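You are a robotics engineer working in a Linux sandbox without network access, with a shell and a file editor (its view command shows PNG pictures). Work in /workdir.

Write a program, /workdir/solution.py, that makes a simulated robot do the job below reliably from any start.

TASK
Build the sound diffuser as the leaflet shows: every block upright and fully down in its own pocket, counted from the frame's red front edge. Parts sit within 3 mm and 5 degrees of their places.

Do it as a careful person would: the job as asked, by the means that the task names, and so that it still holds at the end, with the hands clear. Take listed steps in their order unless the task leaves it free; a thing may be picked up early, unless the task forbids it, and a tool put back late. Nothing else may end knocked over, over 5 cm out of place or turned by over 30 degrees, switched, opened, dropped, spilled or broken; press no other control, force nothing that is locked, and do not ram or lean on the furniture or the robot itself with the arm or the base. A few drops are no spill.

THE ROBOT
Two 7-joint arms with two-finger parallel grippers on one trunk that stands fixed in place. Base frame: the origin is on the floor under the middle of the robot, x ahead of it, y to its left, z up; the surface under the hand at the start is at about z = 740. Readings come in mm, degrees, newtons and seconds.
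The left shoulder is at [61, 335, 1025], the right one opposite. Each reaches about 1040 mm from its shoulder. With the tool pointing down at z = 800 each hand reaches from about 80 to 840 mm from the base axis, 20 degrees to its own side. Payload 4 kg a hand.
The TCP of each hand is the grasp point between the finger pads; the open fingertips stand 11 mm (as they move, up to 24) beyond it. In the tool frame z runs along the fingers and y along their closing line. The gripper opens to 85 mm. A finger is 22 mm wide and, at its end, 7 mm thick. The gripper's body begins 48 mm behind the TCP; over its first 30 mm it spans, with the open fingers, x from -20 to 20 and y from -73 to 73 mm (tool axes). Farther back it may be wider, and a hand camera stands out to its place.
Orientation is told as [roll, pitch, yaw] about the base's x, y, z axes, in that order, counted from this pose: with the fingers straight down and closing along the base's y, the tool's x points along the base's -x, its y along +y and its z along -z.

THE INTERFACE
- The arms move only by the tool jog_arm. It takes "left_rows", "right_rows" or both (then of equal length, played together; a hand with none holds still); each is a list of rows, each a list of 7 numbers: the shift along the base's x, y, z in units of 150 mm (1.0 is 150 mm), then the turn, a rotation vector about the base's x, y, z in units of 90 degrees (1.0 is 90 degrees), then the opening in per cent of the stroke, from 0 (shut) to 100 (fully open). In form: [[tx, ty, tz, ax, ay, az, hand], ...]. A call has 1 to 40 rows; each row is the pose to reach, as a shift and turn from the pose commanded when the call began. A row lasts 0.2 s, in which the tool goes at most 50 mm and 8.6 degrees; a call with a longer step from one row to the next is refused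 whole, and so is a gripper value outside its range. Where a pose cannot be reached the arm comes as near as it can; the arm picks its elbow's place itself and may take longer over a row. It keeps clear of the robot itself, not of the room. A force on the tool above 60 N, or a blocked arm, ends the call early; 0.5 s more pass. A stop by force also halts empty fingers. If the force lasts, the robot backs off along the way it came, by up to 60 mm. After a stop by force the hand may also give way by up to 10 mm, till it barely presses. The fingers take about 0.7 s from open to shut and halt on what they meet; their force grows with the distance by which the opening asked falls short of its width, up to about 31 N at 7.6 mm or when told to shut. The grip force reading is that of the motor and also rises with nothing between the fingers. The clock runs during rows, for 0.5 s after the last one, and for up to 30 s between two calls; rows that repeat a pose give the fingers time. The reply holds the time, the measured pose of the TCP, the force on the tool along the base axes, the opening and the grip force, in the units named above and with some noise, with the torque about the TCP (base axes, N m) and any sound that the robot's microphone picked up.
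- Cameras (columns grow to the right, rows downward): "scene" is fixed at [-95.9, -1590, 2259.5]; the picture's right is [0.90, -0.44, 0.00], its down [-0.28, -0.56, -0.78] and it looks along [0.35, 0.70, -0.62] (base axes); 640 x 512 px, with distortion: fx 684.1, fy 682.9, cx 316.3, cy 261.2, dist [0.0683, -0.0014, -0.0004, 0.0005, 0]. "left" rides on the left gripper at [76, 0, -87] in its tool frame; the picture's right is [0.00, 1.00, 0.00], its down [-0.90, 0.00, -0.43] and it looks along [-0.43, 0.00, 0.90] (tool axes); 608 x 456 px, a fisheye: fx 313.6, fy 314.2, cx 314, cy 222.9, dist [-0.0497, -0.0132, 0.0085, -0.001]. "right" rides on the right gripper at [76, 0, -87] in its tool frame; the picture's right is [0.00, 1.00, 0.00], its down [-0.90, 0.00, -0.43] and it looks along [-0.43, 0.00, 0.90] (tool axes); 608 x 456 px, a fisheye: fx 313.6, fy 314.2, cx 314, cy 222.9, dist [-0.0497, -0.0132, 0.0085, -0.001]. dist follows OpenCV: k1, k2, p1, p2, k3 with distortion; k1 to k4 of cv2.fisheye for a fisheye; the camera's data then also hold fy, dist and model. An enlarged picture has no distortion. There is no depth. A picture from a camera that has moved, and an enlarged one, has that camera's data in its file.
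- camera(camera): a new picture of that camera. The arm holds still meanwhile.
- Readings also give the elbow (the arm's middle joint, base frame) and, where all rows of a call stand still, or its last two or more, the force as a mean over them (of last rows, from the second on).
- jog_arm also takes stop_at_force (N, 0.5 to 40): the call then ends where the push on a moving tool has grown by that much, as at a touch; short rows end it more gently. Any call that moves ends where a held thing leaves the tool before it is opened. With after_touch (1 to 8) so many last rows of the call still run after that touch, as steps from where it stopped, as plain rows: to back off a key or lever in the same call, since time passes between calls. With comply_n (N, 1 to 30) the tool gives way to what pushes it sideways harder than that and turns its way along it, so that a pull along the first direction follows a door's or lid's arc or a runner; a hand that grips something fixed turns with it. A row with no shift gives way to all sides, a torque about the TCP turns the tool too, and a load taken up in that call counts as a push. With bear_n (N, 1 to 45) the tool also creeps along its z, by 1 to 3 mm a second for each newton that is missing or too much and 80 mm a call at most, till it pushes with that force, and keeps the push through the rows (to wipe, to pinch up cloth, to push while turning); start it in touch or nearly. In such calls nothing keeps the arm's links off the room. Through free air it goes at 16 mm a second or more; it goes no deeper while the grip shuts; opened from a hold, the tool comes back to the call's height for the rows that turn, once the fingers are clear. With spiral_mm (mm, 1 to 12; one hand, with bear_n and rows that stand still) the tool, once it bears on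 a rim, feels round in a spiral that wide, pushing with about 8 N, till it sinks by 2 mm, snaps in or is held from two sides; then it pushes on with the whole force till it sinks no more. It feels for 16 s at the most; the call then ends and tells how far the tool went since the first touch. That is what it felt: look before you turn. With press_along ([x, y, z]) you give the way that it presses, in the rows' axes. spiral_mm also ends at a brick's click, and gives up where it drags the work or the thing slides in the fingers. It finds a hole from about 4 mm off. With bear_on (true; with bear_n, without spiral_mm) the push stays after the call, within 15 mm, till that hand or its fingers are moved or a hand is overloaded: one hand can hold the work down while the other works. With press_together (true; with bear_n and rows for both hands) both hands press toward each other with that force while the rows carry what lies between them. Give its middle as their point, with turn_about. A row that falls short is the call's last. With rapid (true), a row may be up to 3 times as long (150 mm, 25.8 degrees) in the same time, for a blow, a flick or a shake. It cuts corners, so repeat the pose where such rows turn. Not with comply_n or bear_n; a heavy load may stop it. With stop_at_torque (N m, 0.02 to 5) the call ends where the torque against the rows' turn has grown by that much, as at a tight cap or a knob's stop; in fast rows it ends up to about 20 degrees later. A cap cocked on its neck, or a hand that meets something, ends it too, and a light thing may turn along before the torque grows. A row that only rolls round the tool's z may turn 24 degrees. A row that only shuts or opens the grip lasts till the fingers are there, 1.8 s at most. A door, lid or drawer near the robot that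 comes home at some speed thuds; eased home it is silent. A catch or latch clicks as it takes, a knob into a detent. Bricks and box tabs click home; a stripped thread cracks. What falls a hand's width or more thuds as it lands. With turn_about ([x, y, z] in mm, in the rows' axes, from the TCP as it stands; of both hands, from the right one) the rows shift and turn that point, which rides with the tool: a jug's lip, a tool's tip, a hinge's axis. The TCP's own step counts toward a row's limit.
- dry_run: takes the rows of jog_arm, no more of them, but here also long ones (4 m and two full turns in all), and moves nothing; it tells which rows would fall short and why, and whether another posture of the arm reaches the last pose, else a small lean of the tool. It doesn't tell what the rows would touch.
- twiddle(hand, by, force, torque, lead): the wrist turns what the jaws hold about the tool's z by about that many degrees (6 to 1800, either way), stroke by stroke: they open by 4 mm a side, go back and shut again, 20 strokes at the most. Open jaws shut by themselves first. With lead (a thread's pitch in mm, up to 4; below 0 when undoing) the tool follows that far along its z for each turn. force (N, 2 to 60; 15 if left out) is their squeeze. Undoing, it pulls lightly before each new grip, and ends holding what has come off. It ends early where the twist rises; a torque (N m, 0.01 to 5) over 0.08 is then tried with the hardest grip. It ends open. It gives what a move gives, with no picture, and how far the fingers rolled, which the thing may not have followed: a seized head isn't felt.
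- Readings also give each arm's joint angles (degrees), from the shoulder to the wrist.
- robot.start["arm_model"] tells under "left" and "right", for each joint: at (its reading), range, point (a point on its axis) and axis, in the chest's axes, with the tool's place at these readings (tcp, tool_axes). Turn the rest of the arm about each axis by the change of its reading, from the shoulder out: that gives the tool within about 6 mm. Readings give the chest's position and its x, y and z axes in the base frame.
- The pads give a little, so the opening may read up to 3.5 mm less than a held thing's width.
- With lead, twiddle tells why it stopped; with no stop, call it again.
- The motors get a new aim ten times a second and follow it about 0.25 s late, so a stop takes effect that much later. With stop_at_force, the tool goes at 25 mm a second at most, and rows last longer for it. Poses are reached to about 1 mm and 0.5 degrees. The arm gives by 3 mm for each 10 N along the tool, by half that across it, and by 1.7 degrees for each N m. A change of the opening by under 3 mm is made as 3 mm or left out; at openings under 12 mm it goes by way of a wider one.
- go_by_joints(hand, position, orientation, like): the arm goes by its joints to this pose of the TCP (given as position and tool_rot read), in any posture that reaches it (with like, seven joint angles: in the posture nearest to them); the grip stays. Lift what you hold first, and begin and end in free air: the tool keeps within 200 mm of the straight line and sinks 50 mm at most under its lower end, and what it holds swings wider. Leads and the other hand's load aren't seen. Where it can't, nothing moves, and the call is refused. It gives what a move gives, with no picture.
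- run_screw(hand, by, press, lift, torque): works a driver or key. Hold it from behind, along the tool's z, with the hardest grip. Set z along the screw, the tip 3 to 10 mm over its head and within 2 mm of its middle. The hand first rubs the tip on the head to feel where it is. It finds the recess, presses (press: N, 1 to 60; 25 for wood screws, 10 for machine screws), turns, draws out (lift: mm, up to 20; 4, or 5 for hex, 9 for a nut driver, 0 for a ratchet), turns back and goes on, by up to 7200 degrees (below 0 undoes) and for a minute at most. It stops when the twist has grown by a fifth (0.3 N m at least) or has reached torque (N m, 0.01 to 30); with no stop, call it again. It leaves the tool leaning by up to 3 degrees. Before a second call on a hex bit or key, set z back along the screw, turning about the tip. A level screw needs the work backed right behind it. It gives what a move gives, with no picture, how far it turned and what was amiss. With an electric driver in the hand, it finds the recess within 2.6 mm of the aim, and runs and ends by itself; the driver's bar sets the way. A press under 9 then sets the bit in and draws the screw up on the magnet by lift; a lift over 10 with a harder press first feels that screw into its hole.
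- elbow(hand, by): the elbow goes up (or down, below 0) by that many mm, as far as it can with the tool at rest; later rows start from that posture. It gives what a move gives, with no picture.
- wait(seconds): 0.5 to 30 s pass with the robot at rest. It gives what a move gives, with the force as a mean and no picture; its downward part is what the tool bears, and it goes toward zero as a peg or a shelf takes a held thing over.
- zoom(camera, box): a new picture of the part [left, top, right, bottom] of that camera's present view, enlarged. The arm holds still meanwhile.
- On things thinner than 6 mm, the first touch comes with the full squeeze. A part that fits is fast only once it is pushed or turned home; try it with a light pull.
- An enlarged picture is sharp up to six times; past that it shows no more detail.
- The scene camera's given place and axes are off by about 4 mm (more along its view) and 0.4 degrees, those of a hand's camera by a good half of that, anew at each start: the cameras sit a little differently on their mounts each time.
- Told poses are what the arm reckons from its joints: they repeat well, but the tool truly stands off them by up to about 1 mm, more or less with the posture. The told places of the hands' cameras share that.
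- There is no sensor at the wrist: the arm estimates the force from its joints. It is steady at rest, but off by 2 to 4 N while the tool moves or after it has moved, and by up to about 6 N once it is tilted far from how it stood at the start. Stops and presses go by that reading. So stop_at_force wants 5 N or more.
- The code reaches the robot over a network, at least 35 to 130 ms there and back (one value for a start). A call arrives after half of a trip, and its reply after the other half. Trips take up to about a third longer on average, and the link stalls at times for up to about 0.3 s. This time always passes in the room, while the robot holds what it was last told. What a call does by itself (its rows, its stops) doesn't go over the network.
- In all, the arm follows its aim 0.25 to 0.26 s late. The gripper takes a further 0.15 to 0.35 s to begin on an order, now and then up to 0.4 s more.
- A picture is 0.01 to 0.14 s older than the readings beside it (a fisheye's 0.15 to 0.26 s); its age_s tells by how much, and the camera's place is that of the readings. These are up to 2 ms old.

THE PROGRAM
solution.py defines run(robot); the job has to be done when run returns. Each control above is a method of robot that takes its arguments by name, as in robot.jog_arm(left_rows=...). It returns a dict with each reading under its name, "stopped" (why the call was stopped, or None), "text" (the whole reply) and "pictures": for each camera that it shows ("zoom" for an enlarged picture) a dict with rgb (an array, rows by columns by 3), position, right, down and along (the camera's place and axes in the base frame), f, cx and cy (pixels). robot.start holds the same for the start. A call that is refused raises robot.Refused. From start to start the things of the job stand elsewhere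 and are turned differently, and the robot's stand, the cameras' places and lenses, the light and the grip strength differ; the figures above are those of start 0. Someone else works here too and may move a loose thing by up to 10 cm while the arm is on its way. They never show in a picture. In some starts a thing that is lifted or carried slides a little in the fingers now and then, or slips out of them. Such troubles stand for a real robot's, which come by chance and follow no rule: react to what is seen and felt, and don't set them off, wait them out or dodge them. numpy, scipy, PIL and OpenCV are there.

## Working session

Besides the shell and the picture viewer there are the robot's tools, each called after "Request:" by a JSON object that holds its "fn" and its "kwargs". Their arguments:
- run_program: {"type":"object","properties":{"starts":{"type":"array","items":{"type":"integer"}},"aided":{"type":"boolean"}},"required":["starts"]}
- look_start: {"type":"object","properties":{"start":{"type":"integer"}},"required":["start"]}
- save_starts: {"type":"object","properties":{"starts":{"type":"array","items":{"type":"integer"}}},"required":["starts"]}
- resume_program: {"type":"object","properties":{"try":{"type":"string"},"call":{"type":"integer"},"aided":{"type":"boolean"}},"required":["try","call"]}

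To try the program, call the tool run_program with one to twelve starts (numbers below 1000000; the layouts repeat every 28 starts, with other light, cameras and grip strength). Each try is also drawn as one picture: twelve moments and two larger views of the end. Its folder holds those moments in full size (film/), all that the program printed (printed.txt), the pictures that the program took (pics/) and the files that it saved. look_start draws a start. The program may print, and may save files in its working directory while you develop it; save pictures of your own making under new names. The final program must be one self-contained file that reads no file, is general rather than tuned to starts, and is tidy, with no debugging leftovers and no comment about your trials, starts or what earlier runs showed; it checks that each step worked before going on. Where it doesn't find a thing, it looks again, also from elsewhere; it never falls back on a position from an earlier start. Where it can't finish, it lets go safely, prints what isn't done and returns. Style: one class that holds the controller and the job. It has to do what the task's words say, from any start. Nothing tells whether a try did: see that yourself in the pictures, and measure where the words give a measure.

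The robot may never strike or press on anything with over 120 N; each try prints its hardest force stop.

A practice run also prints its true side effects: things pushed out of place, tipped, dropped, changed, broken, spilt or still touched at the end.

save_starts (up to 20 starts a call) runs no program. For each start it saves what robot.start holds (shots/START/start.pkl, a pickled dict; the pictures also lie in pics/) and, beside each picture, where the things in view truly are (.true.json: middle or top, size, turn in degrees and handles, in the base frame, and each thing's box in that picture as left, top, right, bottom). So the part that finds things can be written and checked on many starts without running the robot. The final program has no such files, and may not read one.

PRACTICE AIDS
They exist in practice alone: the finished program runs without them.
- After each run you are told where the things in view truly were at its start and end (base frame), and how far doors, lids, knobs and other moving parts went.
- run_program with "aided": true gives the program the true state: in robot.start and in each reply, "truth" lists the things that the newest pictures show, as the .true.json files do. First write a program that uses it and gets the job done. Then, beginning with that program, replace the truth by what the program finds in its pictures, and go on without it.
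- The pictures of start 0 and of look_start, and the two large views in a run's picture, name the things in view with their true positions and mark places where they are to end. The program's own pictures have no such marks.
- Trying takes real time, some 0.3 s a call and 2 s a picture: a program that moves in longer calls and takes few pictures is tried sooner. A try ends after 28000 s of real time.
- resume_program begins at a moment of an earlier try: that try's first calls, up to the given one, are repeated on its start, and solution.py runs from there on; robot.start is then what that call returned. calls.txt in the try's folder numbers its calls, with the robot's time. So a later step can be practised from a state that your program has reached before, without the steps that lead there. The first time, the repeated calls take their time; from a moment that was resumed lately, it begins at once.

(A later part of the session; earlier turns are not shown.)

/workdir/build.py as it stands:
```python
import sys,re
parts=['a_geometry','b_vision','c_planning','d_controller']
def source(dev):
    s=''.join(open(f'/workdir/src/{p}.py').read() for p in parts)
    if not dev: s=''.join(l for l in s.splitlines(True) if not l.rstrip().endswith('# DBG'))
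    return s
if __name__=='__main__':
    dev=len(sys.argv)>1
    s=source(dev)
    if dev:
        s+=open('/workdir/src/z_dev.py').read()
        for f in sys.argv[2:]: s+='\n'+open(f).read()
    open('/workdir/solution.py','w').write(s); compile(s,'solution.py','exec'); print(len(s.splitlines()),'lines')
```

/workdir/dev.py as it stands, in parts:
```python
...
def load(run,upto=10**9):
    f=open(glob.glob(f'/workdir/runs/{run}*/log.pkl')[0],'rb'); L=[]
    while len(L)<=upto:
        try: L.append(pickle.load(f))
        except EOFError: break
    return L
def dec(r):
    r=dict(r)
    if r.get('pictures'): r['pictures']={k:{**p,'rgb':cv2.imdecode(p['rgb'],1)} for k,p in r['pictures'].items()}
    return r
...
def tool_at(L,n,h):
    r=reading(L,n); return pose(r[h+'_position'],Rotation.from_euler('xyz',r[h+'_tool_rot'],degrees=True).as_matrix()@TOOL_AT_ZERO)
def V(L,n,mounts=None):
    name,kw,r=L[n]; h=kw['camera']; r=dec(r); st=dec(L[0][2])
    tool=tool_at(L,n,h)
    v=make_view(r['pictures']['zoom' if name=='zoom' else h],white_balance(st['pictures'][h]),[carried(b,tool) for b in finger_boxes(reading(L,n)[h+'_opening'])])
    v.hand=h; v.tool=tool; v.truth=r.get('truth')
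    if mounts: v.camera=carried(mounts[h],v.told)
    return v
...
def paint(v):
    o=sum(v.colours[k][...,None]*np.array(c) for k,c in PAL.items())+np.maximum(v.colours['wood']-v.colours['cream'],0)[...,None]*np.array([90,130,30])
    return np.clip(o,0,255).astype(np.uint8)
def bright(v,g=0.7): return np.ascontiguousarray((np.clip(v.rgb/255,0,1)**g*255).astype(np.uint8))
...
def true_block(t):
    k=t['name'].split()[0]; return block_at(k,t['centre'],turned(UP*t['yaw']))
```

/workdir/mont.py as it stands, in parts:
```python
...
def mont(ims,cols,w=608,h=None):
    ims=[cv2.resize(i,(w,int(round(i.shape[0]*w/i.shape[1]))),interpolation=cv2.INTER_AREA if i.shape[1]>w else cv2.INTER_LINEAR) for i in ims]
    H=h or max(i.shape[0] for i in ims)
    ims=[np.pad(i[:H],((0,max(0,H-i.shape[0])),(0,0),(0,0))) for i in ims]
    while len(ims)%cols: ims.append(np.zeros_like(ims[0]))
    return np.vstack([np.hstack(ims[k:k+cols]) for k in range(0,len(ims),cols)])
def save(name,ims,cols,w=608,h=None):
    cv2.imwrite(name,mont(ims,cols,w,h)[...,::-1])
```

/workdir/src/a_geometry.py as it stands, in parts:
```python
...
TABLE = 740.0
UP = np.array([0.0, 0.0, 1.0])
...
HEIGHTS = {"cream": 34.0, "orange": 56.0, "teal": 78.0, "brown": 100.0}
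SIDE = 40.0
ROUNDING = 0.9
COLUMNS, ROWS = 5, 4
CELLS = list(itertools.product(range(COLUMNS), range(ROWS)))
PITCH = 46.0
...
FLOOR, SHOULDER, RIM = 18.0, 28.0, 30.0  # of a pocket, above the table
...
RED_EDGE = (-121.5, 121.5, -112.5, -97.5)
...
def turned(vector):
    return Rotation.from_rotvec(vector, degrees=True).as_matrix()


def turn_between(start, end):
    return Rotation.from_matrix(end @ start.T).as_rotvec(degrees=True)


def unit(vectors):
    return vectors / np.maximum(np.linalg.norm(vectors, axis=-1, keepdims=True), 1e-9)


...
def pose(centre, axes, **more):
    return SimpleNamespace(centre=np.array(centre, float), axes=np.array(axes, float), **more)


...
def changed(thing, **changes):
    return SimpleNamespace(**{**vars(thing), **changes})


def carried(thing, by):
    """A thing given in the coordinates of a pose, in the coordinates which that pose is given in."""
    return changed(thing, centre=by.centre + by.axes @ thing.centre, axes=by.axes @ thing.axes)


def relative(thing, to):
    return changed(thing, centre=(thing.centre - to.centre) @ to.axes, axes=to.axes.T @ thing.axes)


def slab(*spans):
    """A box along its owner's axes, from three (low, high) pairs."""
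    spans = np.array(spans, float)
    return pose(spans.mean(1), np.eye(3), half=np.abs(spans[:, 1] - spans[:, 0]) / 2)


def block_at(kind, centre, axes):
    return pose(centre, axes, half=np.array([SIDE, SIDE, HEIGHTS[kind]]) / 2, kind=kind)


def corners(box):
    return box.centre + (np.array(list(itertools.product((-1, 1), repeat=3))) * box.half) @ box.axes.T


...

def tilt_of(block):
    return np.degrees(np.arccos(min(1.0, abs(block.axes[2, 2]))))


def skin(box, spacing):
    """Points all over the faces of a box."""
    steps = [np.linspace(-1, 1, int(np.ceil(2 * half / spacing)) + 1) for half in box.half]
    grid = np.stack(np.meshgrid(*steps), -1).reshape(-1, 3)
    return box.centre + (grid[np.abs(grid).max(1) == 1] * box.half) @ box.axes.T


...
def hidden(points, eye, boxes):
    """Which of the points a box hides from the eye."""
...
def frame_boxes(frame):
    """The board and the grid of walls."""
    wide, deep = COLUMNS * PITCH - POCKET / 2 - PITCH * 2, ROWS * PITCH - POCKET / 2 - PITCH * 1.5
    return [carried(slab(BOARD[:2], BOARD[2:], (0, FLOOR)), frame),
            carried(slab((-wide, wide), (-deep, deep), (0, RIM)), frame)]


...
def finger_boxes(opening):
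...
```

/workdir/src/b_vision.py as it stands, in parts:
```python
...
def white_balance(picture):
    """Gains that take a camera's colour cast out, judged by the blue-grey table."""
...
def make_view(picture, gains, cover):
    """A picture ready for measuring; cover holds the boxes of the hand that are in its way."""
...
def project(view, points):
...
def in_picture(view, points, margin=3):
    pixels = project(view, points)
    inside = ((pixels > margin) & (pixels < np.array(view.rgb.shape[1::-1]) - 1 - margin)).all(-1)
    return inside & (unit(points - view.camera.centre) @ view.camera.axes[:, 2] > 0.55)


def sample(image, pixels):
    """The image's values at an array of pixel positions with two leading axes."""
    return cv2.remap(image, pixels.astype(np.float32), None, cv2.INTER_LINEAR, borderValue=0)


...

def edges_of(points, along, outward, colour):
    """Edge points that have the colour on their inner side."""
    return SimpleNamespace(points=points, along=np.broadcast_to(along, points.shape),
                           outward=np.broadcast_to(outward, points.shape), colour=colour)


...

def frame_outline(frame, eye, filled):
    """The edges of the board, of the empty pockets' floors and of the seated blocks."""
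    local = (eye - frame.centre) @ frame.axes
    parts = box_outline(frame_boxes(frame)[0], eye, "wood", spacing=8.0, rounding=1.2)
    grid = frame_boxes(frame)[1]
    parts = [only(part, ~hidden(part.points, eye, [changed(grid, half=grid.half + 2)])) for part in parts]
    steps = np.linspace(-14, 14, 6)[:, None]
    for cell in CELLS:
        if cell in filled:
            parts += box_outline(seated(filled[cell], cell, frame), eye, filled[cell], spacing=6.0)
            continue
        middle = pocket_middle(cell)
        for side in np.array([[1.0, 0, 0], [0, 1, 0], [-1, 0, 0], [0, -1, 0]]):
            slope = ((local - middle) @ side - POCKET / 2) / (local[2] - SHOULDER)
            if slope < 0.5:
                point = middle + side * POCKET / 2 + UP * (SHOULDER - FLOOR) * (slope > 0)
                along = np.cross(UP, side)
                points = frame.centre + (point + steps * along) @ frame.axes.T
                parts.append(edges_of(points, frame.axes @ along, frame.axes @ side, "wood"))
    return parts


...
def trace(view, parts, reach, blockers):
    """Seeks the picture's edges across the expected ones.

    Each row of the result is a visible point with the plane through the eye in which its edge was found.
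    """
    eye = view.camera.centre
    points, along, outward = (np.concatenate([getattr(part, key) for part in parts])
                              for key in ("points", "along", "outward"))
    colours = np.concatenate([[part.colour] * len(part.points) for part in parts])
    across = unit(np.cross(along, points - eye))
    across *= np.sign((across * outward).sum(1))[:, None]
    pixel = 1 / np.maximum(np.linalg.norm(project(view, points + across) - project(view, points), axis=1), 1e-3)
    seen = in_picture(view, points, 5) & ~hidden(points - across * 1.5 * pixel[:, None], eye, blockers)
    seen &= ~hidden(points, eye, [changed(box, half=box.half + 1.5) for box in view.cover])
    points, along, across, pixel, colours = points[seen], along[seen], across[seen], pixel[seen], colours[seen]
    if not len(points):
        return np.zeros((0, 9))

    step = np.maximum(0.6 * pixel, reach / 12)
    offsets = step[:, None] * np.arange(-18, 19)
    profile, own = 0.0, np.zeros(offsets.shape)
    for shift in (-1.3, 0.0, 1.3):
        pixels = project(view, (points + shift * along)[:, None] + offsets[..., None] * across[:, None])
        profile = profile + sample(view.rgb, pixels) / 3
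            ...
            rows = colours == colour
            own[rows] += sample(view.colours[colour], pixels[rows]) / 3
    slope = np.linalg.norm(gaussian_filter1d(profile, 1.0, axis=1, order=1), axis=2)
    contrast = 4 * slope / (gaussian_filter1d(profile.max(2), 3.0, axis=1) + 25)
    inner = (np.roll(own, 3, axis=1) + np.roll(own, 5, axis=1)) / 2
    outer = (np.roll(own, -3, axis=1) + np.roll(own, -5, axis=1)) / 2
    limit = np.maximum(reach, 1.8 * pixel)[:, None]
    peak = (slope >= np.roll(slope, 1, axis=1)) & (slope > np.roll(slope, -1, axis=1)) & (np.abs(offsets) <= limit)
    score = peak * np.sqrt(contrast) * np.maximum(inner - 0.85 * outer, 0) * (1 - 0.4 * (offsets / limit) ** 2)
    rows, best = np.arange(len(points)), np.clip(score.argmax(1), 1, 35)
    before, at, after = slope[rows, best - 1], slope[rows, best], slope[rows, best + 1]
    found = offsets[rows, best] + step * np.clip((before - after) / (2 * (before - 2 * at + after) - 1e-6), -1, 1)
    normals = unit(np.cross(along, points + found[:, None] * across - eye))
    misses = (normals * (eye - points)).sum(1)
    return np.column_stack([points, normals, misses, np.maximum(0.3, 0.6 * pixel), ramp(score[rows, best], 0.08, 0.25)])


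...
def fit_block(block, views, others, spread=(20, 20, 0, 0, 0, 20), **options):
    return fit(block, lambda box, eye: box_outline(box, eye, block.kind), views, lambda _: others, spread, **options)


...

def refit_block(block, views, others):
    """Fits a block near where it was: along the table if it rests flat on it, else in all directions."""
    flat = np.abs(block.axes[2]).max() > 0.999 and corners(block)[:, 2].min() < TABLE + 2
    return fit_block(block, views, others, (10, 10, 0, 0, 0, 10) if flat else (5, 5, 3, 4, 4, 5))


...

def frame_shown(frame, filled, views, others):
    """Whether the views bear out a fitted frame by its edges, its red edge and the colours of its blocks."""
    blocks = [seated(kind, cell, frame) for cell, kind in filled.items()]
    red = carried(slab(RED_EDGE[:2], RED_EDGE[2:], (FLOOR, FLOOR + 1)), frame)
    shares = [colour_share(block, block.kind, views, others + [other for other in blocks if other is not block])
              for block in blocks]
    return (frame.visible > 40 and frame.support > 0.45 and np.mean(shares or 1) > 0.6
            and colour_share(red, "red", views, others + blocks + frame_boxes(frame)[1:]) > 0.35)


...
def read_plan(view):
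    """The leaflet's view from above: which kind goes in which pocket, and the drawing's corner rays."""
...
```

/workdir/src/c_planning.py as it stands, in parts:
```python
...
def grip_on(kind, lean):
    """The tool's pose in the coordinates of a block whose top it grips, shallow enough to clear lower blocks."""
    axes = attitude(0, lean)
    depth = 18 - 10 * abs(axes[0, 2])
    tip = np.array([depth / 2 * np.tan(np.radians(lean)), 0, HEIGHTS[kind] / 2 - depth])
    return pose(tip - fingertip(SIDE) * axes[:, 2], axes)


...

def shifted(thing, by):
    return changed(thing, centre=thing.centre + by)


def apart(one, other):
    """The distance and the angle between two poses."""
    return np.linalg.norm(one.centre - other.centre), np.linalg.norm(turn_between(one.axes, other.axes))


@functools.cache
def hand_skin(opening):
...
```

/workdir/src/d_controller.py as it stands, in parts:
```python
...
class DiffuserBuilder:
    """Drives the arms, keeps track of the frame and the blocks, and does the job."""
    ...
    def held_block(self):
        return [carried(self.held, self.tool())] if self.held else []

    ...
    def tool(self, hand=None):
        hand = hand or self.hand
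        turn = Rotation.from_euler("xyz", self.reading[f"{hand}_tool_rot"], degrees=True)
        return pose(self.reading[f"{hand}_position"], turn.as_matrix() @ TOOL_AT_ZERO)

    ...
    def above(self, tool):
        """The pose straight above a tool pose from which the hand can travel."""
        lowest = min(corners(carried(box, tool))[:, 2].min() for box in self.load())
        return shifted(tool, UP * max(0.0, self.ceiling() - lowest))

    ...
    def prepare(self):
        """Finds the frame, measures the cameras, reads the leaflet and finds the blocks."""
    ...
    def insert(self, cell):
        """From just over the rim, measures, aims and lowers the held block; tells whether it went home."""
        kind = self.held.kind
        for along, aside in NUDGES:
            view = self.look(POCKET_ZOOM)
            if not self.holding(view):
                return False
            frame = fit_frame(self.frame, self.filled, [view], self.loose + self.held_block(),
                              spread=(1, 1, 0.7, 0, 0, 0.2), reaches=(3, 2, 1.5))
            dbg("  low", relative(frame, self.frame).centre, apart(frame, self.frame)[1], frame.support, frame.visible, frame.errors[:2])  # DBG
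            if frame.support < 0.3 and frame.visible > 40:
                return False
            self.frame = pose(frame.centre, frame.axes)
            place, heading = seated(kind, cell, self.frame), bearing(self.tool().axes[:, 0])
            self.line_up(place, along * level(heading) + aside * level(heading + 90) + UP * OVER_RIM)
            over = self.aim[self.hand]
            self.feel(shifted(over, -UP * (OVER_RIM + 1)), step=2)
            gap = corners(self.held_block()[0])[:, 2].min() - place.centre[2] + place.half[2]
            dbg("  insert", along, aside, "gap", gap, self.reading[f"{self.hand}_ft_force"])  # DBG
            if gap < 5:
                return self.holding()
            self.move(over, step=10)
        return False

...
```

View /workdir/tmp/a.png

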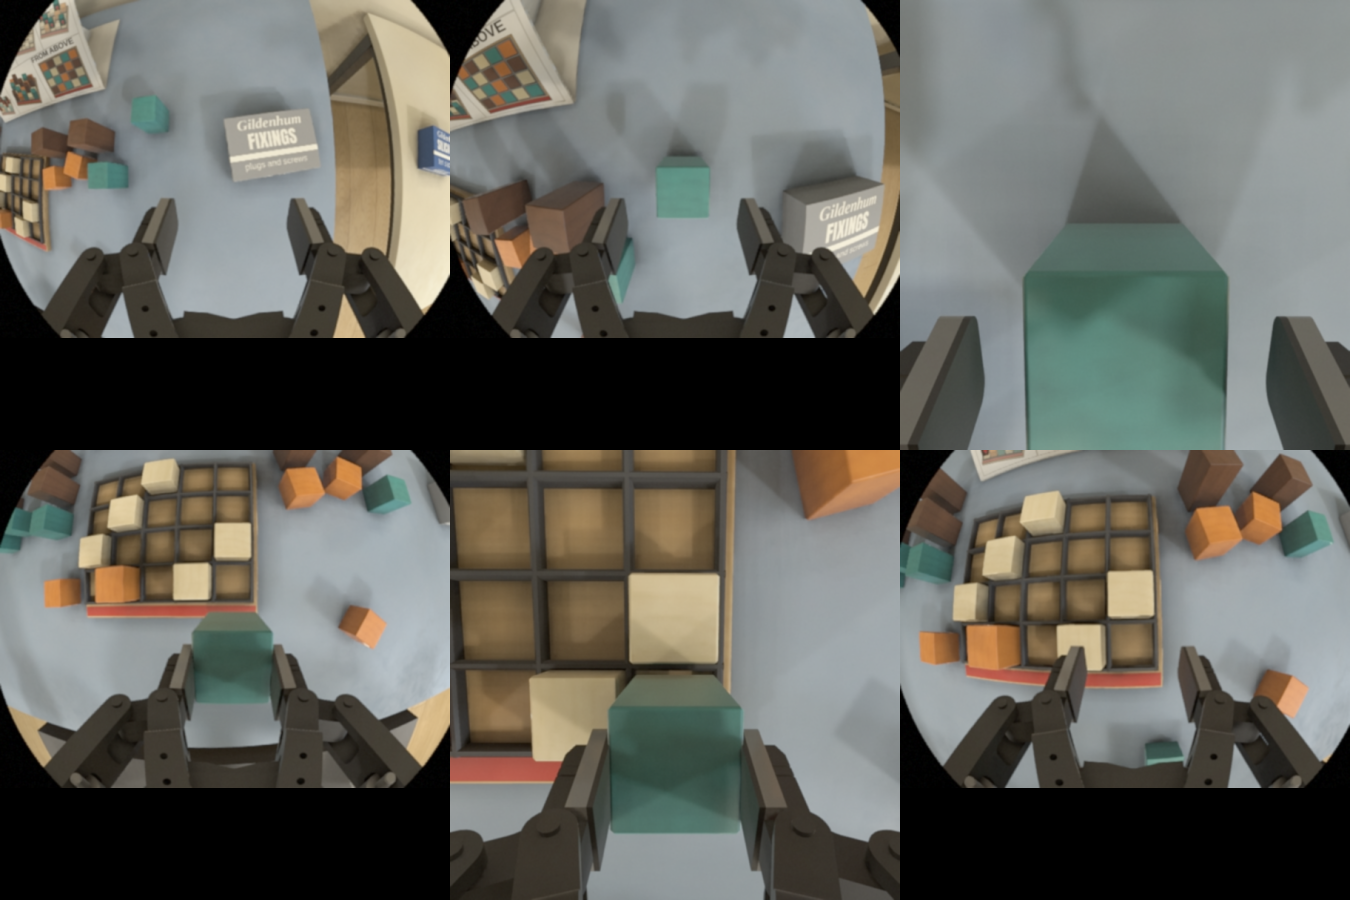

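```bash
cd /workdir && python3 - <<'E'
p='/workdir/src/b_vision.py'; s=open(p).read()
a=s.index('def edges_of('); b=s.index('def frame_outline(')
s=s[:a]+'''def edges_of(points, along, outward, colour, faint=False):
    """Edge points that have the colour on their inner side; a faint edge may have it on the outer side too."""
    return SimpleNamespace(points=points, along=np.broadcast_to(along, points.shape),
                           outward=np.broadcast_to(outward, points.shape), colour=colour, faint=faint)


def facing(box, eye, axis, side):
    """The cosine of the angle under which the eye sees a face of the box."""
    normal = side * box.axes[:, axis]
    return unit(eye - box.centre - normal * box.half[axis]) @ normal


def box_outline(box, eye, colour, spacing=4.0, rounding=ROUNDING):
    """The outline of those faces of a box with rounded edges that show their colour to the eye."""
    core = box.half - rounding
    parts = []
    for axis in range(3):
        first, second = (axis + 1) % 3, (axis + 2) % 3
        for one, two in itertools.product((-1, 1), repeat=2):
            worse, better = sorted([facing(box, eye, first, one), facing(box, eye, second, two)])
            if not worse < GLARE <= better:
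                continue
            out = one * box.axes[:, first] * core[first] + two * box.axes[:, second] * core[second]
            normal = np.cross(box.axes[:, axis], unit(box.centre + out - eye))
            count = max(3, int(2 * core[axis] * np.linalg.norm(normal) / spacing))
            points = box.centre + out + np.linspace(-1, 1, count)[:, None] * (core[axis] - 3) * box.axes[:, axis]
            seen = first if facing(box, eye, first, one) == better else second
            normal = unit(normal) * np.sign(normal @ (out - box.axes[:, seen] * (out @ box.axes[:, seen])))
            parts.append(edges_of(points + rounding * normal, box.axes[:, axis], normal, colour, faint=worse > 0.02))
    return parts


'''+s[b:]
s=s.replace('''    eye = view.camera.centre
    points, along, outward = (np.concatenate([getattr(part, key) for part in parts])
                              for key in ("points", "along", "outward"))
    colours = np.concatenate([[part.colour] * len(part.points) for part in parts])
''','''    eye = view.camera.centre
    points, along, outward = (np.concatenate([getattr(part, key) for part in parts])
                              for key in ("points", "along", "outward"))
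    counts = [len(part.points) for part in parts]
    colours, faint = (np.repeat([getattr(part, key) for part in parts], counts) for key in ("colour", "faint"))
''')
s=s.replace('''    points, along, across, pixel, colours = points[seen], along[seen], across[seen], pixel[seen], colours[seen]
''','''    seen &= ~faint | (reach <= 2)
    points, along, across, pixel, colours, faint = (part[seen] for part in (points, along, across, pixel, colours, faint))
''')
s=s.replace('''    score = peak * np.sqrt(contrast) * np.maximum(inner - 0.85 * outer, 0) * (1 - 0.4 * (offsets / limit) ** 2)
''','''    border = np.maximum(inner - np.where(faint, 0.3, 0.85)[:, None] * outer, 0)
    score = peak * np.sqrt(contrast) * border * (1 - 0.4 * (offsets / limit) ** 2)
''')
s=s.replace("view.camera.axes[:, 2] > 0.55)","view.camera.axes[:, 2] > 0.6)")
a=s.index('def refit_block('); b=s.index('def frame_shown(')
s=s[:a]+'''def stances(block):
    """The block, and where it is nearly a cube, the blocks on other faces that it may be mistaken for."""
    if np.ptp(block.half) > 5:
        return [block]
    others = [changed(block, axes=block.axes @ turned(turn)) for turn in ([90, 0, 0], [0, 90, 0])]
    return [block] + [shifted(other, UP * (bottom_of(block) - bottom_of(other))) for other in others]


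def best_stance(block, views, others, spread, **options):
    fits = [fit_block(stance, views, others, spread, **options) for stance in stances(block)]
    return max(fits, key=lambda fitted: fitted.support + 0.1 * (tilt_of(fitted) < 10))


def refit_block(block, views, others):
    """Fits a block near where it was: along the table if it rests flat on it, else in all directions."""
    flat = np.abs(block.axes[2]).max() > 0.999 and bottom_of(block) < TABLE + 2
    return best_stance(block, views, others, (10, 10, 0, 0, 0, 10) if flat else (5, 5, 3, 4, 4, 5))


def fit_held(block, tool, view):
    """Fits a held block, which can slide and swivel between the pads; a swivel counts only where it is plain."""
    options = dict(views=[view], others=[], basis=tool.axes)
    slid = fit_block(block, spread=(10, 0.7, 10, 0, 0, 0), reaches=(12, 8, 4, 2, 1.5), **options)
    swivelled = fit_block(slid, spread=(15, 0.7, 15, 0, 15, 0), reaches=(4, 3, 2, 1.5), **options)
    plain = apart(swivelled, slid)[1] > 1.5 + 2 * swivelled.errors[4] and swivelled.support >= slid.support
    return swivelled if plain else slid


def colour_share(box, colour, views, others):
    """How much of what the views see well of a box has the colour; 1 if they see too little of it."""
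    values = []
    for view, axis, side in itertools.product(views, range(3), (-1, 1)):
        if facing(box, view.camera.centre, axis, side) > GLARE + 0.1:
            half = np.where(np.arange(3) == axis, 0, np.maximum(box.half - 4, 0))
            points = skin(pose(box.centre + side * box.half[axis] * box.axes[:, axis], box.axes, half=half), 6)
            blockers = [changed(other, half=other.half + 2) for other in others + view.cover]
            seen = points[in_picture(view, points) & ~hidden(points, view.camera.centre, blockers)]
            if len(seen):
                values += list(sample(view.colours[colour], project(view, seen)[None])[0])
    return np.mean(values) if len(values) > 15 else 1.0


'''+s[b:]
s=s.replace("red = carried(slab(RED_EDGE[:2], RED_EDGE[2:], (FLOOR, FLOOR + 1)), frame)","red = carried(slab(RED_EDGE[:2], RED_EDGE[2:], (FLOOR, FLOOR + 0.5)), frame)")
open(p,'w').write(s)

p='/workdir/src/c_planning.py'; s=open(p).read()
a=s.index('def shifted('); b=s.index('@functools.cache')
moved=s[a:b]; s=s[:a]+s[b:]; open(p,'w').write(s)
p='/workdir/src/a_geometry.py'; s=open(p).read()
s=s.replace('def carried(',moved+'def carried(')
s=s.replace('''def tilt_of(''','''def bottom_of(box):
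    return corners(box)[:, 2].min()


def tilt_of(''')
s=s.replace("ROUNDING = 0.9\n","ROUNDING = 0.9\nGLARE = 0.27  # a face seen under a smaller cosine mirrors the room and loses its colour\n")
open(p,'w').write(s)
p='/workdir/src/d_controller.py'; s=open(p).read()
s=s.replace("corners(carried(box, tool))[:, 2].min()","bottom_of(carried(box, tool))").replace("corners(self.held_block()[0])[:, 2].min()","bottom_of(self.held_block()[0])")
open(p,'w').write(s)
E
cat >> dev.py <<'E'
class Diverged(BaseException): pass
class Replay:
    class Refused(Exception): pass
    def __init__(s,L,n=0): s.L=L; s.n=n; s.start=dec(L[0][2])
    def __getattr__(s,name):
        def call(**kw):
            s.n+=1
            if s.n>=len(s.L) or s.L[s.n][0]!=name: raise Diverged(s.n,name)
            r=s.L[s.n][2]
            if 'refused' in r: raise s.Refused(r['refused'])
            if name in('camera','zoom'): print(f'[{s.n}]',end='')
            return dec(r)
        return call
E
cat > tmp/t6.py <<'E'
exec(open('/workdir/dev.py').read())
L=load('008',2100)
B=DiffuserBuilder(Replay(L)); B.prepare()
for b in B.loose: print(b.kind[0],b.centre[:2],round(b.support,2),b.visible,end=' | ')
pickle.dump((B.mount,B.frame,B.loose,B.plan,B.leaflet),open('tmp/s8.pkl','wb'))
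print([ (n,round(L[n][2]['left_elbow'][2]),round(L[n][2]['right_elbow'][2])) for n in range(0,2100,1) if 'left_elbow' in L[n][2]][::25])
E
python3 tmp/t6.py
```

```text
[6][8][10][12][15][17][19][21]frame [542.59  33.78 740.  ] -93.79 0.59
[23][25][28][30]mount left [-1.17  0.09 -1.81] [ 0.06 -0.01 -0.05] 0.72
[33][35][38][40]mount right [-0.13 -2.35  2.11] [ 0.11  0.09 -0.06] 0.72
[42]plan (np.float32(1.0), ['obcto', 'tcbob', 'ctobc', 'botct'])
[44][45]plan None
[47]plan (np.float32(1.0), ['obcto', 'tcbob', 'ctobc', 'botct'])
leaflet [832.33 -28.16 862.76] [-0.83 -0.04  0.56]
missing {'cream': 0, 'orange': 0, 'teal': 0, 'brown': 0}
t [ 694.26 -366.58] 0.91 197 | c [ 432.44 -387.42] 0.91 97 | b [692.67 411.48] 0.9 219 | o [ 498.79 -153.85] 0.86 188 | c [499.28 339.32] 0.86 107 | c [583.89 479.85] 0.86 157 | t [607.57 396.21] 0.84 189 | c [ 498.68 -249.25] 0.82 164 | o [ 568.49 -229.65] 0.82 244 | t [593.53 224.45] 0.82 275 | c [414.59 210.42] 0.8 130 | t [626.3 331.4] 0.79 208 | o [ 590.42 -148.93] 0.76 270 | b [ 654.72 -149.02] 0.76 347 | b [715.47 230.1 ] 0.74 289 | o [ 403.52 -228.4 ] 0.74 148 | t [ 597.6  -292.12] 0.78 186 | b [653.44 221.06] 0.71 277 | b [ 661.85 -258.86] 0.71 249 | o [478.86 204.62] 0.63 180 | [(0, 1393, 1379), (41, 1445, 1431), (82, 1445, 1338), (127, 1422, 1445), (187, 1422, 1445), (247, 1420, 1445), (307, 1419, 1445), (367, 1419, 1445), (417, 1438, 1445), (458, 1399, 1311), (503, 1268, 1442), (547, 1366, 1413), (594, 1431, 1413), (640, 1440, 1443), (687, 1392, 1373), (733, 1445, 1119), (777, 1445, 1088), (823, 1445, 1333), (871, 1416, 1321), (916, 1440, 1322), (962, 1397, 1083), (1010, 1338, 1331), (1058, 1364, 1332), (1103, 1410, 1332), (1150, 1410, 1330), (1200, 1436, 1331), (1247, 1409, 1332), (1301, 1342, 1333), (1349, 1368, 1331), (1394, 1411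, 1331), (1444, 1441, 1332), (1501, 1442, 1167), (1561, 1442, 1179), (1621, 1442, 1187), (1679, 1442, 1144), (1729, 1202, 1325), (1781, 1165, 1326), (1839, 1190, 1326), (1895, 1142, 1328), (1948, 1322, 1321), (1988, 1109, 1321), (2022, 1242, 1321), (2069, 1439, 1326)]
```

```bash
cd /workdir && cat > tmp/t7.py <<'E'
exec(open('/workdir/dev.py').read())
L=load('008',60)
M,frame,loose,plan,leaf=pickle.load(open('tmp/s8.pkl','rb'))
ims=[]
for n in (42,44,45,47,19,21):
    v=V(L,n,M); im=bright(v)
    if v.fisheye is None:
        r=read_plan(v)
        if r:
            q=project(v,r.eye+300*r.rays); cv2.polylines(im,[q.astype(np.int32)],True,(255,0,0),1)
    for p in project(v,skin(changed(leaf[0],half=leaf[0].half*[1,1,0]),20)): cv2.circle(im,tuple(int(x) for x in p),1,(0,0,255),-1)
    ims.append(im)
mont.save('tmp/a.png',ims,3,500)
E
python3 tmp/t7.py
```

```text
(no output)
```

View /workdir/tmp/a.png

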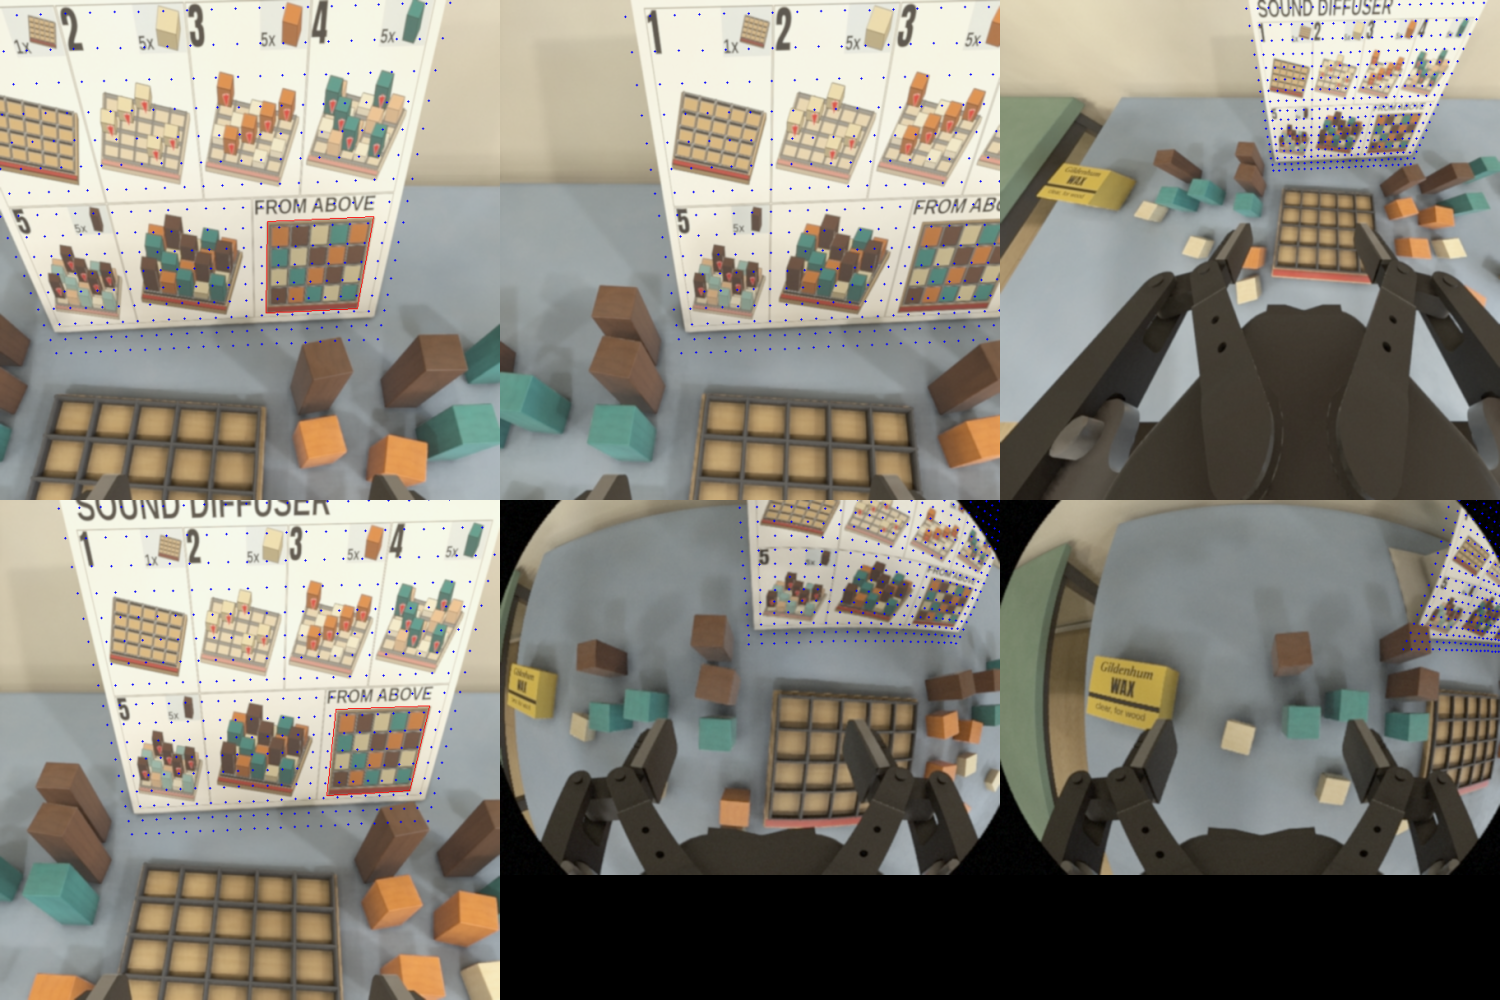

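```bash
cd /workdir && cat > tmp/t8.py <<'E'
exec(open('/workdir/dev.py').read())
L=load('008',2100)
M,frame,loose,plan,leaf=pickle.load(open('tmp/s8.pkl','rb'))
browns=[b for b in loose if b.kind=='brown']
rows=[]; seen=set()
T={}
for n in range(50,2000):
    if L[n][0] not in('camera','zoom'): continue
    t=tool_at(L,n,L[n][1]['camera']); key=(L[n][0],*np.round(t.centre/15))
    if key in seen: continue
    seen.add(key); v=V(L,n,M)
    blocks=[true_block(t) for t in v.truth if 'block' in t['name']]+browns
    for b in blocks:
        if bottom_of(b)>742 or np.linalg.norm((b.centre-t.centre)[:2])>220: continue
        others=[o for o in blocks if o is not b]+frame_boxes(frame)
        f=refit_block(b,[v],others)
        if f.visible<10: continue
        rows.append((n,L[n][0],b.kind,round(np.linalg.norm((b.centre-t.centre)[:2])),f.visible,round(f.support,2),round(float(colour_share(b,b.kind,[v],others)),2),round(np.linalg.norm((f.centre-b.centre)),1),round(tilt_of(f))))
print(len(rows))
for r in sorted(rows,key=lambda r:r[5])[:22]: print(r)
print(); 
for r in sorted(rows,key=lambda r:r[6])[:8]: print(r)
print()
for r in sorted(rows,key=lambda r:-r[7])[:14]: print(r)
print([r for r in rows if r[3]<30])
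E
python3 tmp/t8.py | sed 's/np.float64//g'
```

```text
356
(1972, 'zoom', 'orange', 90, 13, (0.01), 0.44, (0.7), 0)
(102, 'camera', 'cream', 165, 13, (0.04), 0.1, (2.2), 0)
(1464, 'camera', 'orange', 129, 16, (0.12), 1.0, (1.5), 0)
(1476, 'camera', 'orange', 78, 20, (0.2), 1.0, (0.3), 0)
(1977, 'camera', 'orange', 90, 20, (0.3), 0.52, (0.8), 0)
(475, 'camera', 'orange', 198, 13, (0.31), 0.38, (7.2), 0)
(455, 'zoom', 'orange', 124, 19, (0.32), 1.0, (1.8), 0)
(1968, 'camera', 'cream', 102, 11, (0.33), 1.0, (1.0), 0)
(96, 'camera', 'cream', 153, 24, (0.39), 0.48, (0.5), 0)
(63, 'zoom', 'orange', 100, 18, (0.41), 0.91, (1.2), 0)
(80, 'camera', 'orange', 219, 22, (0.46), 0.89, (1.3), 0)
(108, 'camera', 'brown', 212, 47, (0.46), 0.99, (0.9), 0)
(59, 'camera', 'orange', 188, 37, (0.48), 0.74, (2.4), 0)
(63, 'zoom', 'orange', 122, 20, (0.5), 0.73, (2.9), 0)
(390, 'camera', 'brown', 180, 12, (0.5), 0.97, (1.6), 0)
(51, 'camera', 'orange', 94, 32, (0.52), 0.8, (1.6), 0)
(1998, 'camera', 'brown', 214, 46, (0.52), 0.99, (0.2), 0)
(104, 'camera', 'brown', 143, 51, (0.55), 1.0, (0.8), 0)
(121, 'camera', 'orange', 190, 32, (0.56), 1.0, (2.6), 0)
(98, 'camera', 'brown', 142, 50, (0.57), 1.0, (1.5), 0)
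(991, 'camera', 'brown', 65, 36, (0.57), 0.99, (1.1), 0)
(998, 'camera', 'teal', 143, 36, (0.58), 1.0, (0.7), 0)

(102, 'camera', 'cream', 165, 13, (0.04), 0.1, (2.2), 0)
(475, 'camera', 'orange', 198, 13, (0.31), 0.38, (7.2), 0)
(1972, 'zoom', 'orange', 90, 13, (0.01), 0.44, (0.7), 0)
(96, 'camera', 'cream', 153, 24, (0.39), 0.48, (0.5), 0)
(1977, 'camera', 'orange', 90, 20, (0.3), 0.52, (0.8), 0)
(643, 'camera', 'cream', 151, 40, (0.7), 0.62, (1.5), 0)
(991, 'camera', 'orange', 110, 23, (0.6), 0.67, (1.3), 0)
(68, 'camera', 'orange', 192, 45, (0.74), 0.72, (1.0), 0)

(475, 'camera', 'orange', 198, 13, (0.31), 0.38, (7.2), 0)
(1750, 'zoom', 'brown', 214, 60, (0.83), 0.82, (4.3), 0)
(433, 'camera', 'orange', 203, 47, (0.86), 0.9, (3.2), 0)
(473, 'camera', 'orange', 140, 35, (0.81), 1.0, (3.2), 0)
(462, 'camera', 'teal', 185, 51, (0.96), 1.0, (3.1), 0)
(1466, 'camera', 'orange', 180, 45, (0.82), 1.0, (3.1), 0)
(435, 'camera', 'orange', 191, 46, (0.89), 0.91, (3.0), 0)
(991, 'camera', 'brown', 127, 31, (0.94), 0.98, (3.0), 0)
(1478, 'camera', 'orange', 178, 45, (0.87), 1.0, (3.0), 0)
(63, 'zoom', 'orange', 122, 20, (0.5), 0.73, (2.9), 0)
(433, 'camera', 'teal', 218, 50, (0.93), 0.96, (2.9), 0)
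(1468, 'camera', 'orange', 162, 28, (0.97), 0.9, (2.9), 0)
(439, 'camera', 'orange', 209, 45, (1.0), 0.91, (2.8), 0)
(473, 'camera', 'orange', 135, 35, (0.83), 1.0, (2.7), 0)
[(51, 'camera', 'cream', 4, 36, (1.0), 1.0, (1.1), 0), (55, 'zoom', 'cream', 4, 23, (0.93), 1.0, (0.4), 0), (72, 'camera', 'cream', 3, 36, (1.0), 1.0, (0.8), 0), (76, 'zoom', 'cream', 2, 29, (0.93), 1.0, (0.5), 0), (96, 'camera', 'cream', 5, 36, (1.0), 1.0, (1.1), 0), (119, 'camera', 'brown', 24, 36, (0.97), 1.0, (0.2), 0), (390, 'camera', 'orange', 6, 36, (0.94), 1.0, (0.7), 0), (394, 'zoom', 'orange', 5, 36, (0.86), 1.0, (0.4), 0), (424, 'camera', 'orange', 7, 36, (0.69), 1.0, (0.3), 0), (428, 'zoom', 'orange', 6, 36, (0.86), 1.0, (0.6), 0), (437, 'camera', 'orange', 17, 36, (1.0), 1.0, (1.2), 0), (443, 'camera', 'orange', 3, 36, (1.0), 1.0, (1.1), 0), (447, 'zoom', 'orange', 4, 23, (1.0), 1.0, (0.7), 0), (466, 'camera', 'orange', 2, 36, (1.0), 1.0, (1.4), 0), (470, 'zoom', 'orange', 3, 23, (0.78), 1.0, (1.3), 0), (475, 'camera', 'orange', 24, 36, (1.0), 1.0, (1.8), 0), (558, 'zoom', 'orange', 5, 36, (0.86), 1.0, (0.3), 0), (645, 'camera', 'cream', 25, 36, (1.0), 1.0, (1.2), 0), (786, 'zoom', 'orange', 4, 23, (0.91), 1.0, (1.0), 0), (991, 'camera', 'teal', 6, 36, (0.75), 1.0, (0.6), 0), (995, 'zoom', 'teal', 6, 36, (1.0), 1.0, (0.1), 0), (1002, 'camera', 'teal', 29, 36, (1.0), 1.0, (1.0), 0), (1004, 'camera', 'cream', 29, 36, (1.0), 1.0, (1.5), 0), (1401, 'camera', 'brown', 5, 36, (0.78), 0.97, (0.9), 0), (1409, 'camera', 'cream', 20, 36, (1.0), 1.0, (1.1), 0), (1413, 'camera', 'brown', 5, 36, (0.83), 1.0, (0.8), 0), (1417, 'zoom', 'brown', 5, 36, (1.0), 0.94, (0.8), 0), (1434, 'zoom', 'brown', 4, 36, (0.89), 0.92, (1.2), 0), (1464, 'camera', 'brown', 6, 36, (0.83), 1.0, (1.8), 0), (1476, 'camera',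 'brown', 4, 36, (0.73), 1.0, (1.4), 0), (1726, 'camera', 'brown', 5, 36, (0.81), 1.0, (0.8), 0), (1730, 'zoom', 'brown', 4, 35, (0.88), 0.97, (0.6), 0), (1964, 'zoom', 'cream', 2, 40, (0.84), 1.0, (0.7), 0), (1981, 'camera', 'cream', 5, 36, (1.0), 1.0, (0.9), 0), (1985, 'zoom', 'cream', 5, 36, (0.72), 1.0, (0.4), 0)]
```

```bash
cd /workdir && cat > tmp/t9.py <<'E'
exec(open('/workdir/dev.py').read())
L=load('008',2100)
M,frame,loose,plan,leaf=pickle.load(open('tmp/s8.pkl','rb'))
ims=[]
for n in (96,102,1977,59):
    v=V(L,n,M); im=bright(v)
    ys,xs=np.mgrid[0:456:4,0:608:4]; u=(np.stack([xs,ys],-1).reshape(-1,2)-v.middle)/v.focal
    r=np.linalg.norm(u,axis=1); th=r.copy()
    for _ in range(8): th=r/np.polyval([*v.fisheye[::-1],1],np.minimum(th,1.3)**2)
    rays=np.column_stack([u/r[:,None]*np.sin(th)[:,None],np.cos(th)])@v.camera.axes.T
    h=hidden(v.camera.centre+300*rays,v.camera.centre,v.cover)|(np.cos(th)<0.6)
    im[ys.ravel()[h],xs.ravel()[h]]=(0,255,255)
    for t in v.truth:
        if 'block' in t['name']:
            for p in project(v,corners(true_block(t))): cv2.circle(im,tuple(int(x) for x in np.clip(p,-99,999)),1,(255,0,0),-1)
    ims+=[im,paint(v)]
mont.save('tmp/a.png',ims[:6]+ims[6:7],2,760); mont.save('tmp/a.png',[ims[0],ims[1],ims[2],ims[4],ims[5],ims[6]],3,608)
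E
python3 tmp/t9.py
```

```text
(no output)
```

View /workdir/tmp/a.png

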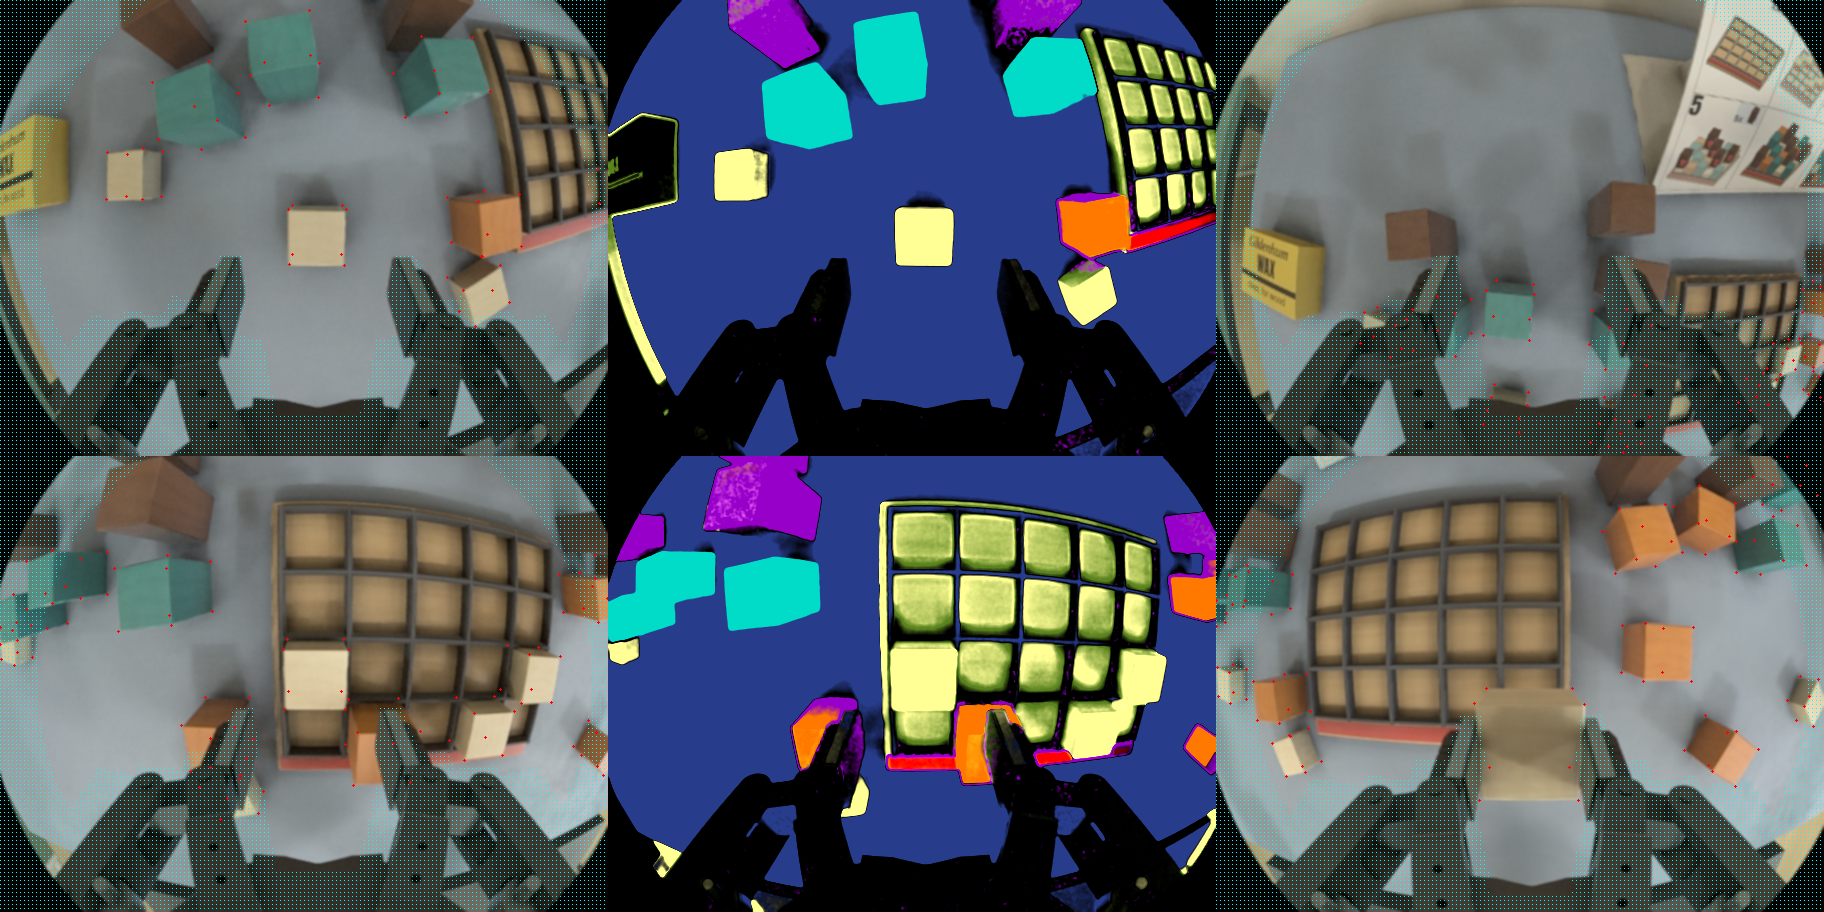

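```bash
cd /workdir && cat > tmp/t10.py <<'E'
exec(open('/workdir/dev.py').read())
L=load('008',3420)
M,frame,loose,plan,leaf=pickle.load(open('tmp/s8.pkl','rb'))
def test(tag,v,tool,kind,lean):
    held=relative(block_at(kind,[0,0,0],np.eye(3)),grip_on(kind,lean)); b=carried(held,tool)
    o=dict(views=[v],others=[],basis=tool.axes)
    slid=fit_block(b,spread=(10,.7,10,0,0,0),reaches=(12,8,4,2,1.5),**o)
    sw=fit_block(slid,spread=(15,.7,15,0,15,0),reaches=(4,3,2,1.5),**o)
    print(tag,kind,lean,(slid.centre-b.centre)@b.axes,round(slid.support,2),slid.visible,'sw',round(turn_between(slid.axes,sw.axes)@tool.axes[:,1],2),round(sw.errors[4],2),round(sw.support,2))
for n,k,l in((59,'cream',18),(63,'cream',18),(80,'cream',8),(84,'cream',8),(451,'orange',18),(455,'orange',18),(3405,'teal',18),(3409,'teal',18)):
    v=V(L,n,M); test(n,v,v.tool,k,l)
P=pickle.load(open('runs/005_start2/log.pkl','rb')); st=dec(L[0][2])
for i,lean in enumerate((25,35,15,45,25,25,25,25)):
    for l in P[9*i:9*i+9]:
        if l['tag'] in('grip','hover','lowz'):
            tool=pose(*l['pose']['right']); v=make_view(l['pic'],white_balance(st['pictures']['right']),[carried(b,tool) for b in finger_boxes(40)]); v.camera=carried(M['right'],v.told)
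            k=max(HEIGHTS,key=lambda k:sample(v.colours[k],project(v,(tool.centre+10*tool.axes[:,2]))[None,None])[0,0])
            test(l['tag'],v,tool,k,lean)
E
python3 tmp/t10.py
```

```text
59 cream 18 [-1.68 -0.   -2.46] 0.72 20 sw 3.51 2.29 0.85
63 cream 18 [ 1.45  0.05 13.03] 0.35 24 sw -3.85 4.14 0.29
80 cream 8 [ 0.15 -0.28 -0.18] 0.89 28 sw 2.79 2.88 0.96
84 cream 8 [-0.03 -0.14  0.12] 0.83 28 sw -1.07 2.69 0.83
451 orange 18 [-1.45 -0.21 -0.75] 0.72 20 sw 0.48 3.01 0.77
455 orange 18 [-0.75 -0.33 -1.06] 0.84 22 sw 0.5 2.54 0.89
3405 teal 18 [ 1.05 -0.03  0.39] 1.0 22 sw -0.49 2.66 1.0
3409 teal 18 [ 1.34 -0.28  0.17] 1.0 22 sw 0.14 2.22 1.0
grip cream 25 [0.8  0.19 0.54] 0.68 22 sw -7.84 4.16 0.91
hover cream 25 [ 2.69 -0.24  2.24] 0.75 24 sw -3.36 4.16 0.68
lowz cream 25 [-0.22  0.12 -3.22] 0.86 20 sw -8.01 5.8 0.84
grip cream 35 [ 0.51 -0.16 -2.42] 1.0 22 sw 0.95 5.93 1.0
hover cream 35 [ 0.66  0.12 -1.56] 0.95 22 sw -2.27 7.43 0.95
lowz cream 35 [ 0.03 -0.29 -1.82] 1.0 20 sw -0.31 6.87 1.0
grip orange 15 [-0.86  0.11 -3.36] 1.0 20 sw 0.71 2.25 1.0
hover orange 15 [ 0.92  0.06 -1.56] 0.77 22 sw 0.27 2.25 0.77
lowz orange 15 [-1.92 -0.08 -5.52] 0.88 20 sw 1.94 2.58 0.88
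grip orange 45 [ 2.04  0.02 -2.27] 1.0 20 sw -0.17 13.21 1.0
hover orange 45 [ 2.02 -0.04 -2.99] 1.0 20 sw -0.34 13.17 1.0
lowz orange 45 [ 1.88  0.   -1.97] 1.0 22 sw -0.59 13.09 1.0
grip orange 25 [-0.09 -0.17 -2.34] 1.0 22 sw -0.76 3.06 1.0
hover orange 25 [-0.15  0.03 -1.43] 0.91 22 sw -4.62 4.48 0.95
lowz orange 25 [-0.25 -0.02 -3.11] 1.0 20 sw -0.39 3.19 1.0
grip orange 25 [ 0.53 -0.12 -3.3 ] 1.0 22 sw -0.28 2.83 1.0
hover orange 25 [ 0.89 -0.01 -1.22] 0.82 22 sw -5.87 4.86 1.0
lowz orange 25 [ 0.54 -0.02 -2.96] 1.0 22 sw -1.4 3.64 1.0
grip teal 25 [ 1.22 -0.17 -2.99] 1.0 22 sw -0.11 2.83 1.0
hover teal 25 [ 1.51  0.01 -3.93] 0.82 22 sw -0.64 3.31 0.82
lowz teal 25 [ 1.38  0.03 -2.79] 1.0 22 sw 0.56 3.23 1.0
grip teal 25 [ 0.21 -0.   -4.2 ] 1.0 20 sw -0.13 3.51 1.0
hover teal 25 [ 0.88 -0.02 -1.41] 0.91 22 sw -4.69 3.66 0.91
lowz teal 25 [ 0.74 -0.08 -3.21] 1.0 22 sw -2.0 3.1 1.0
```

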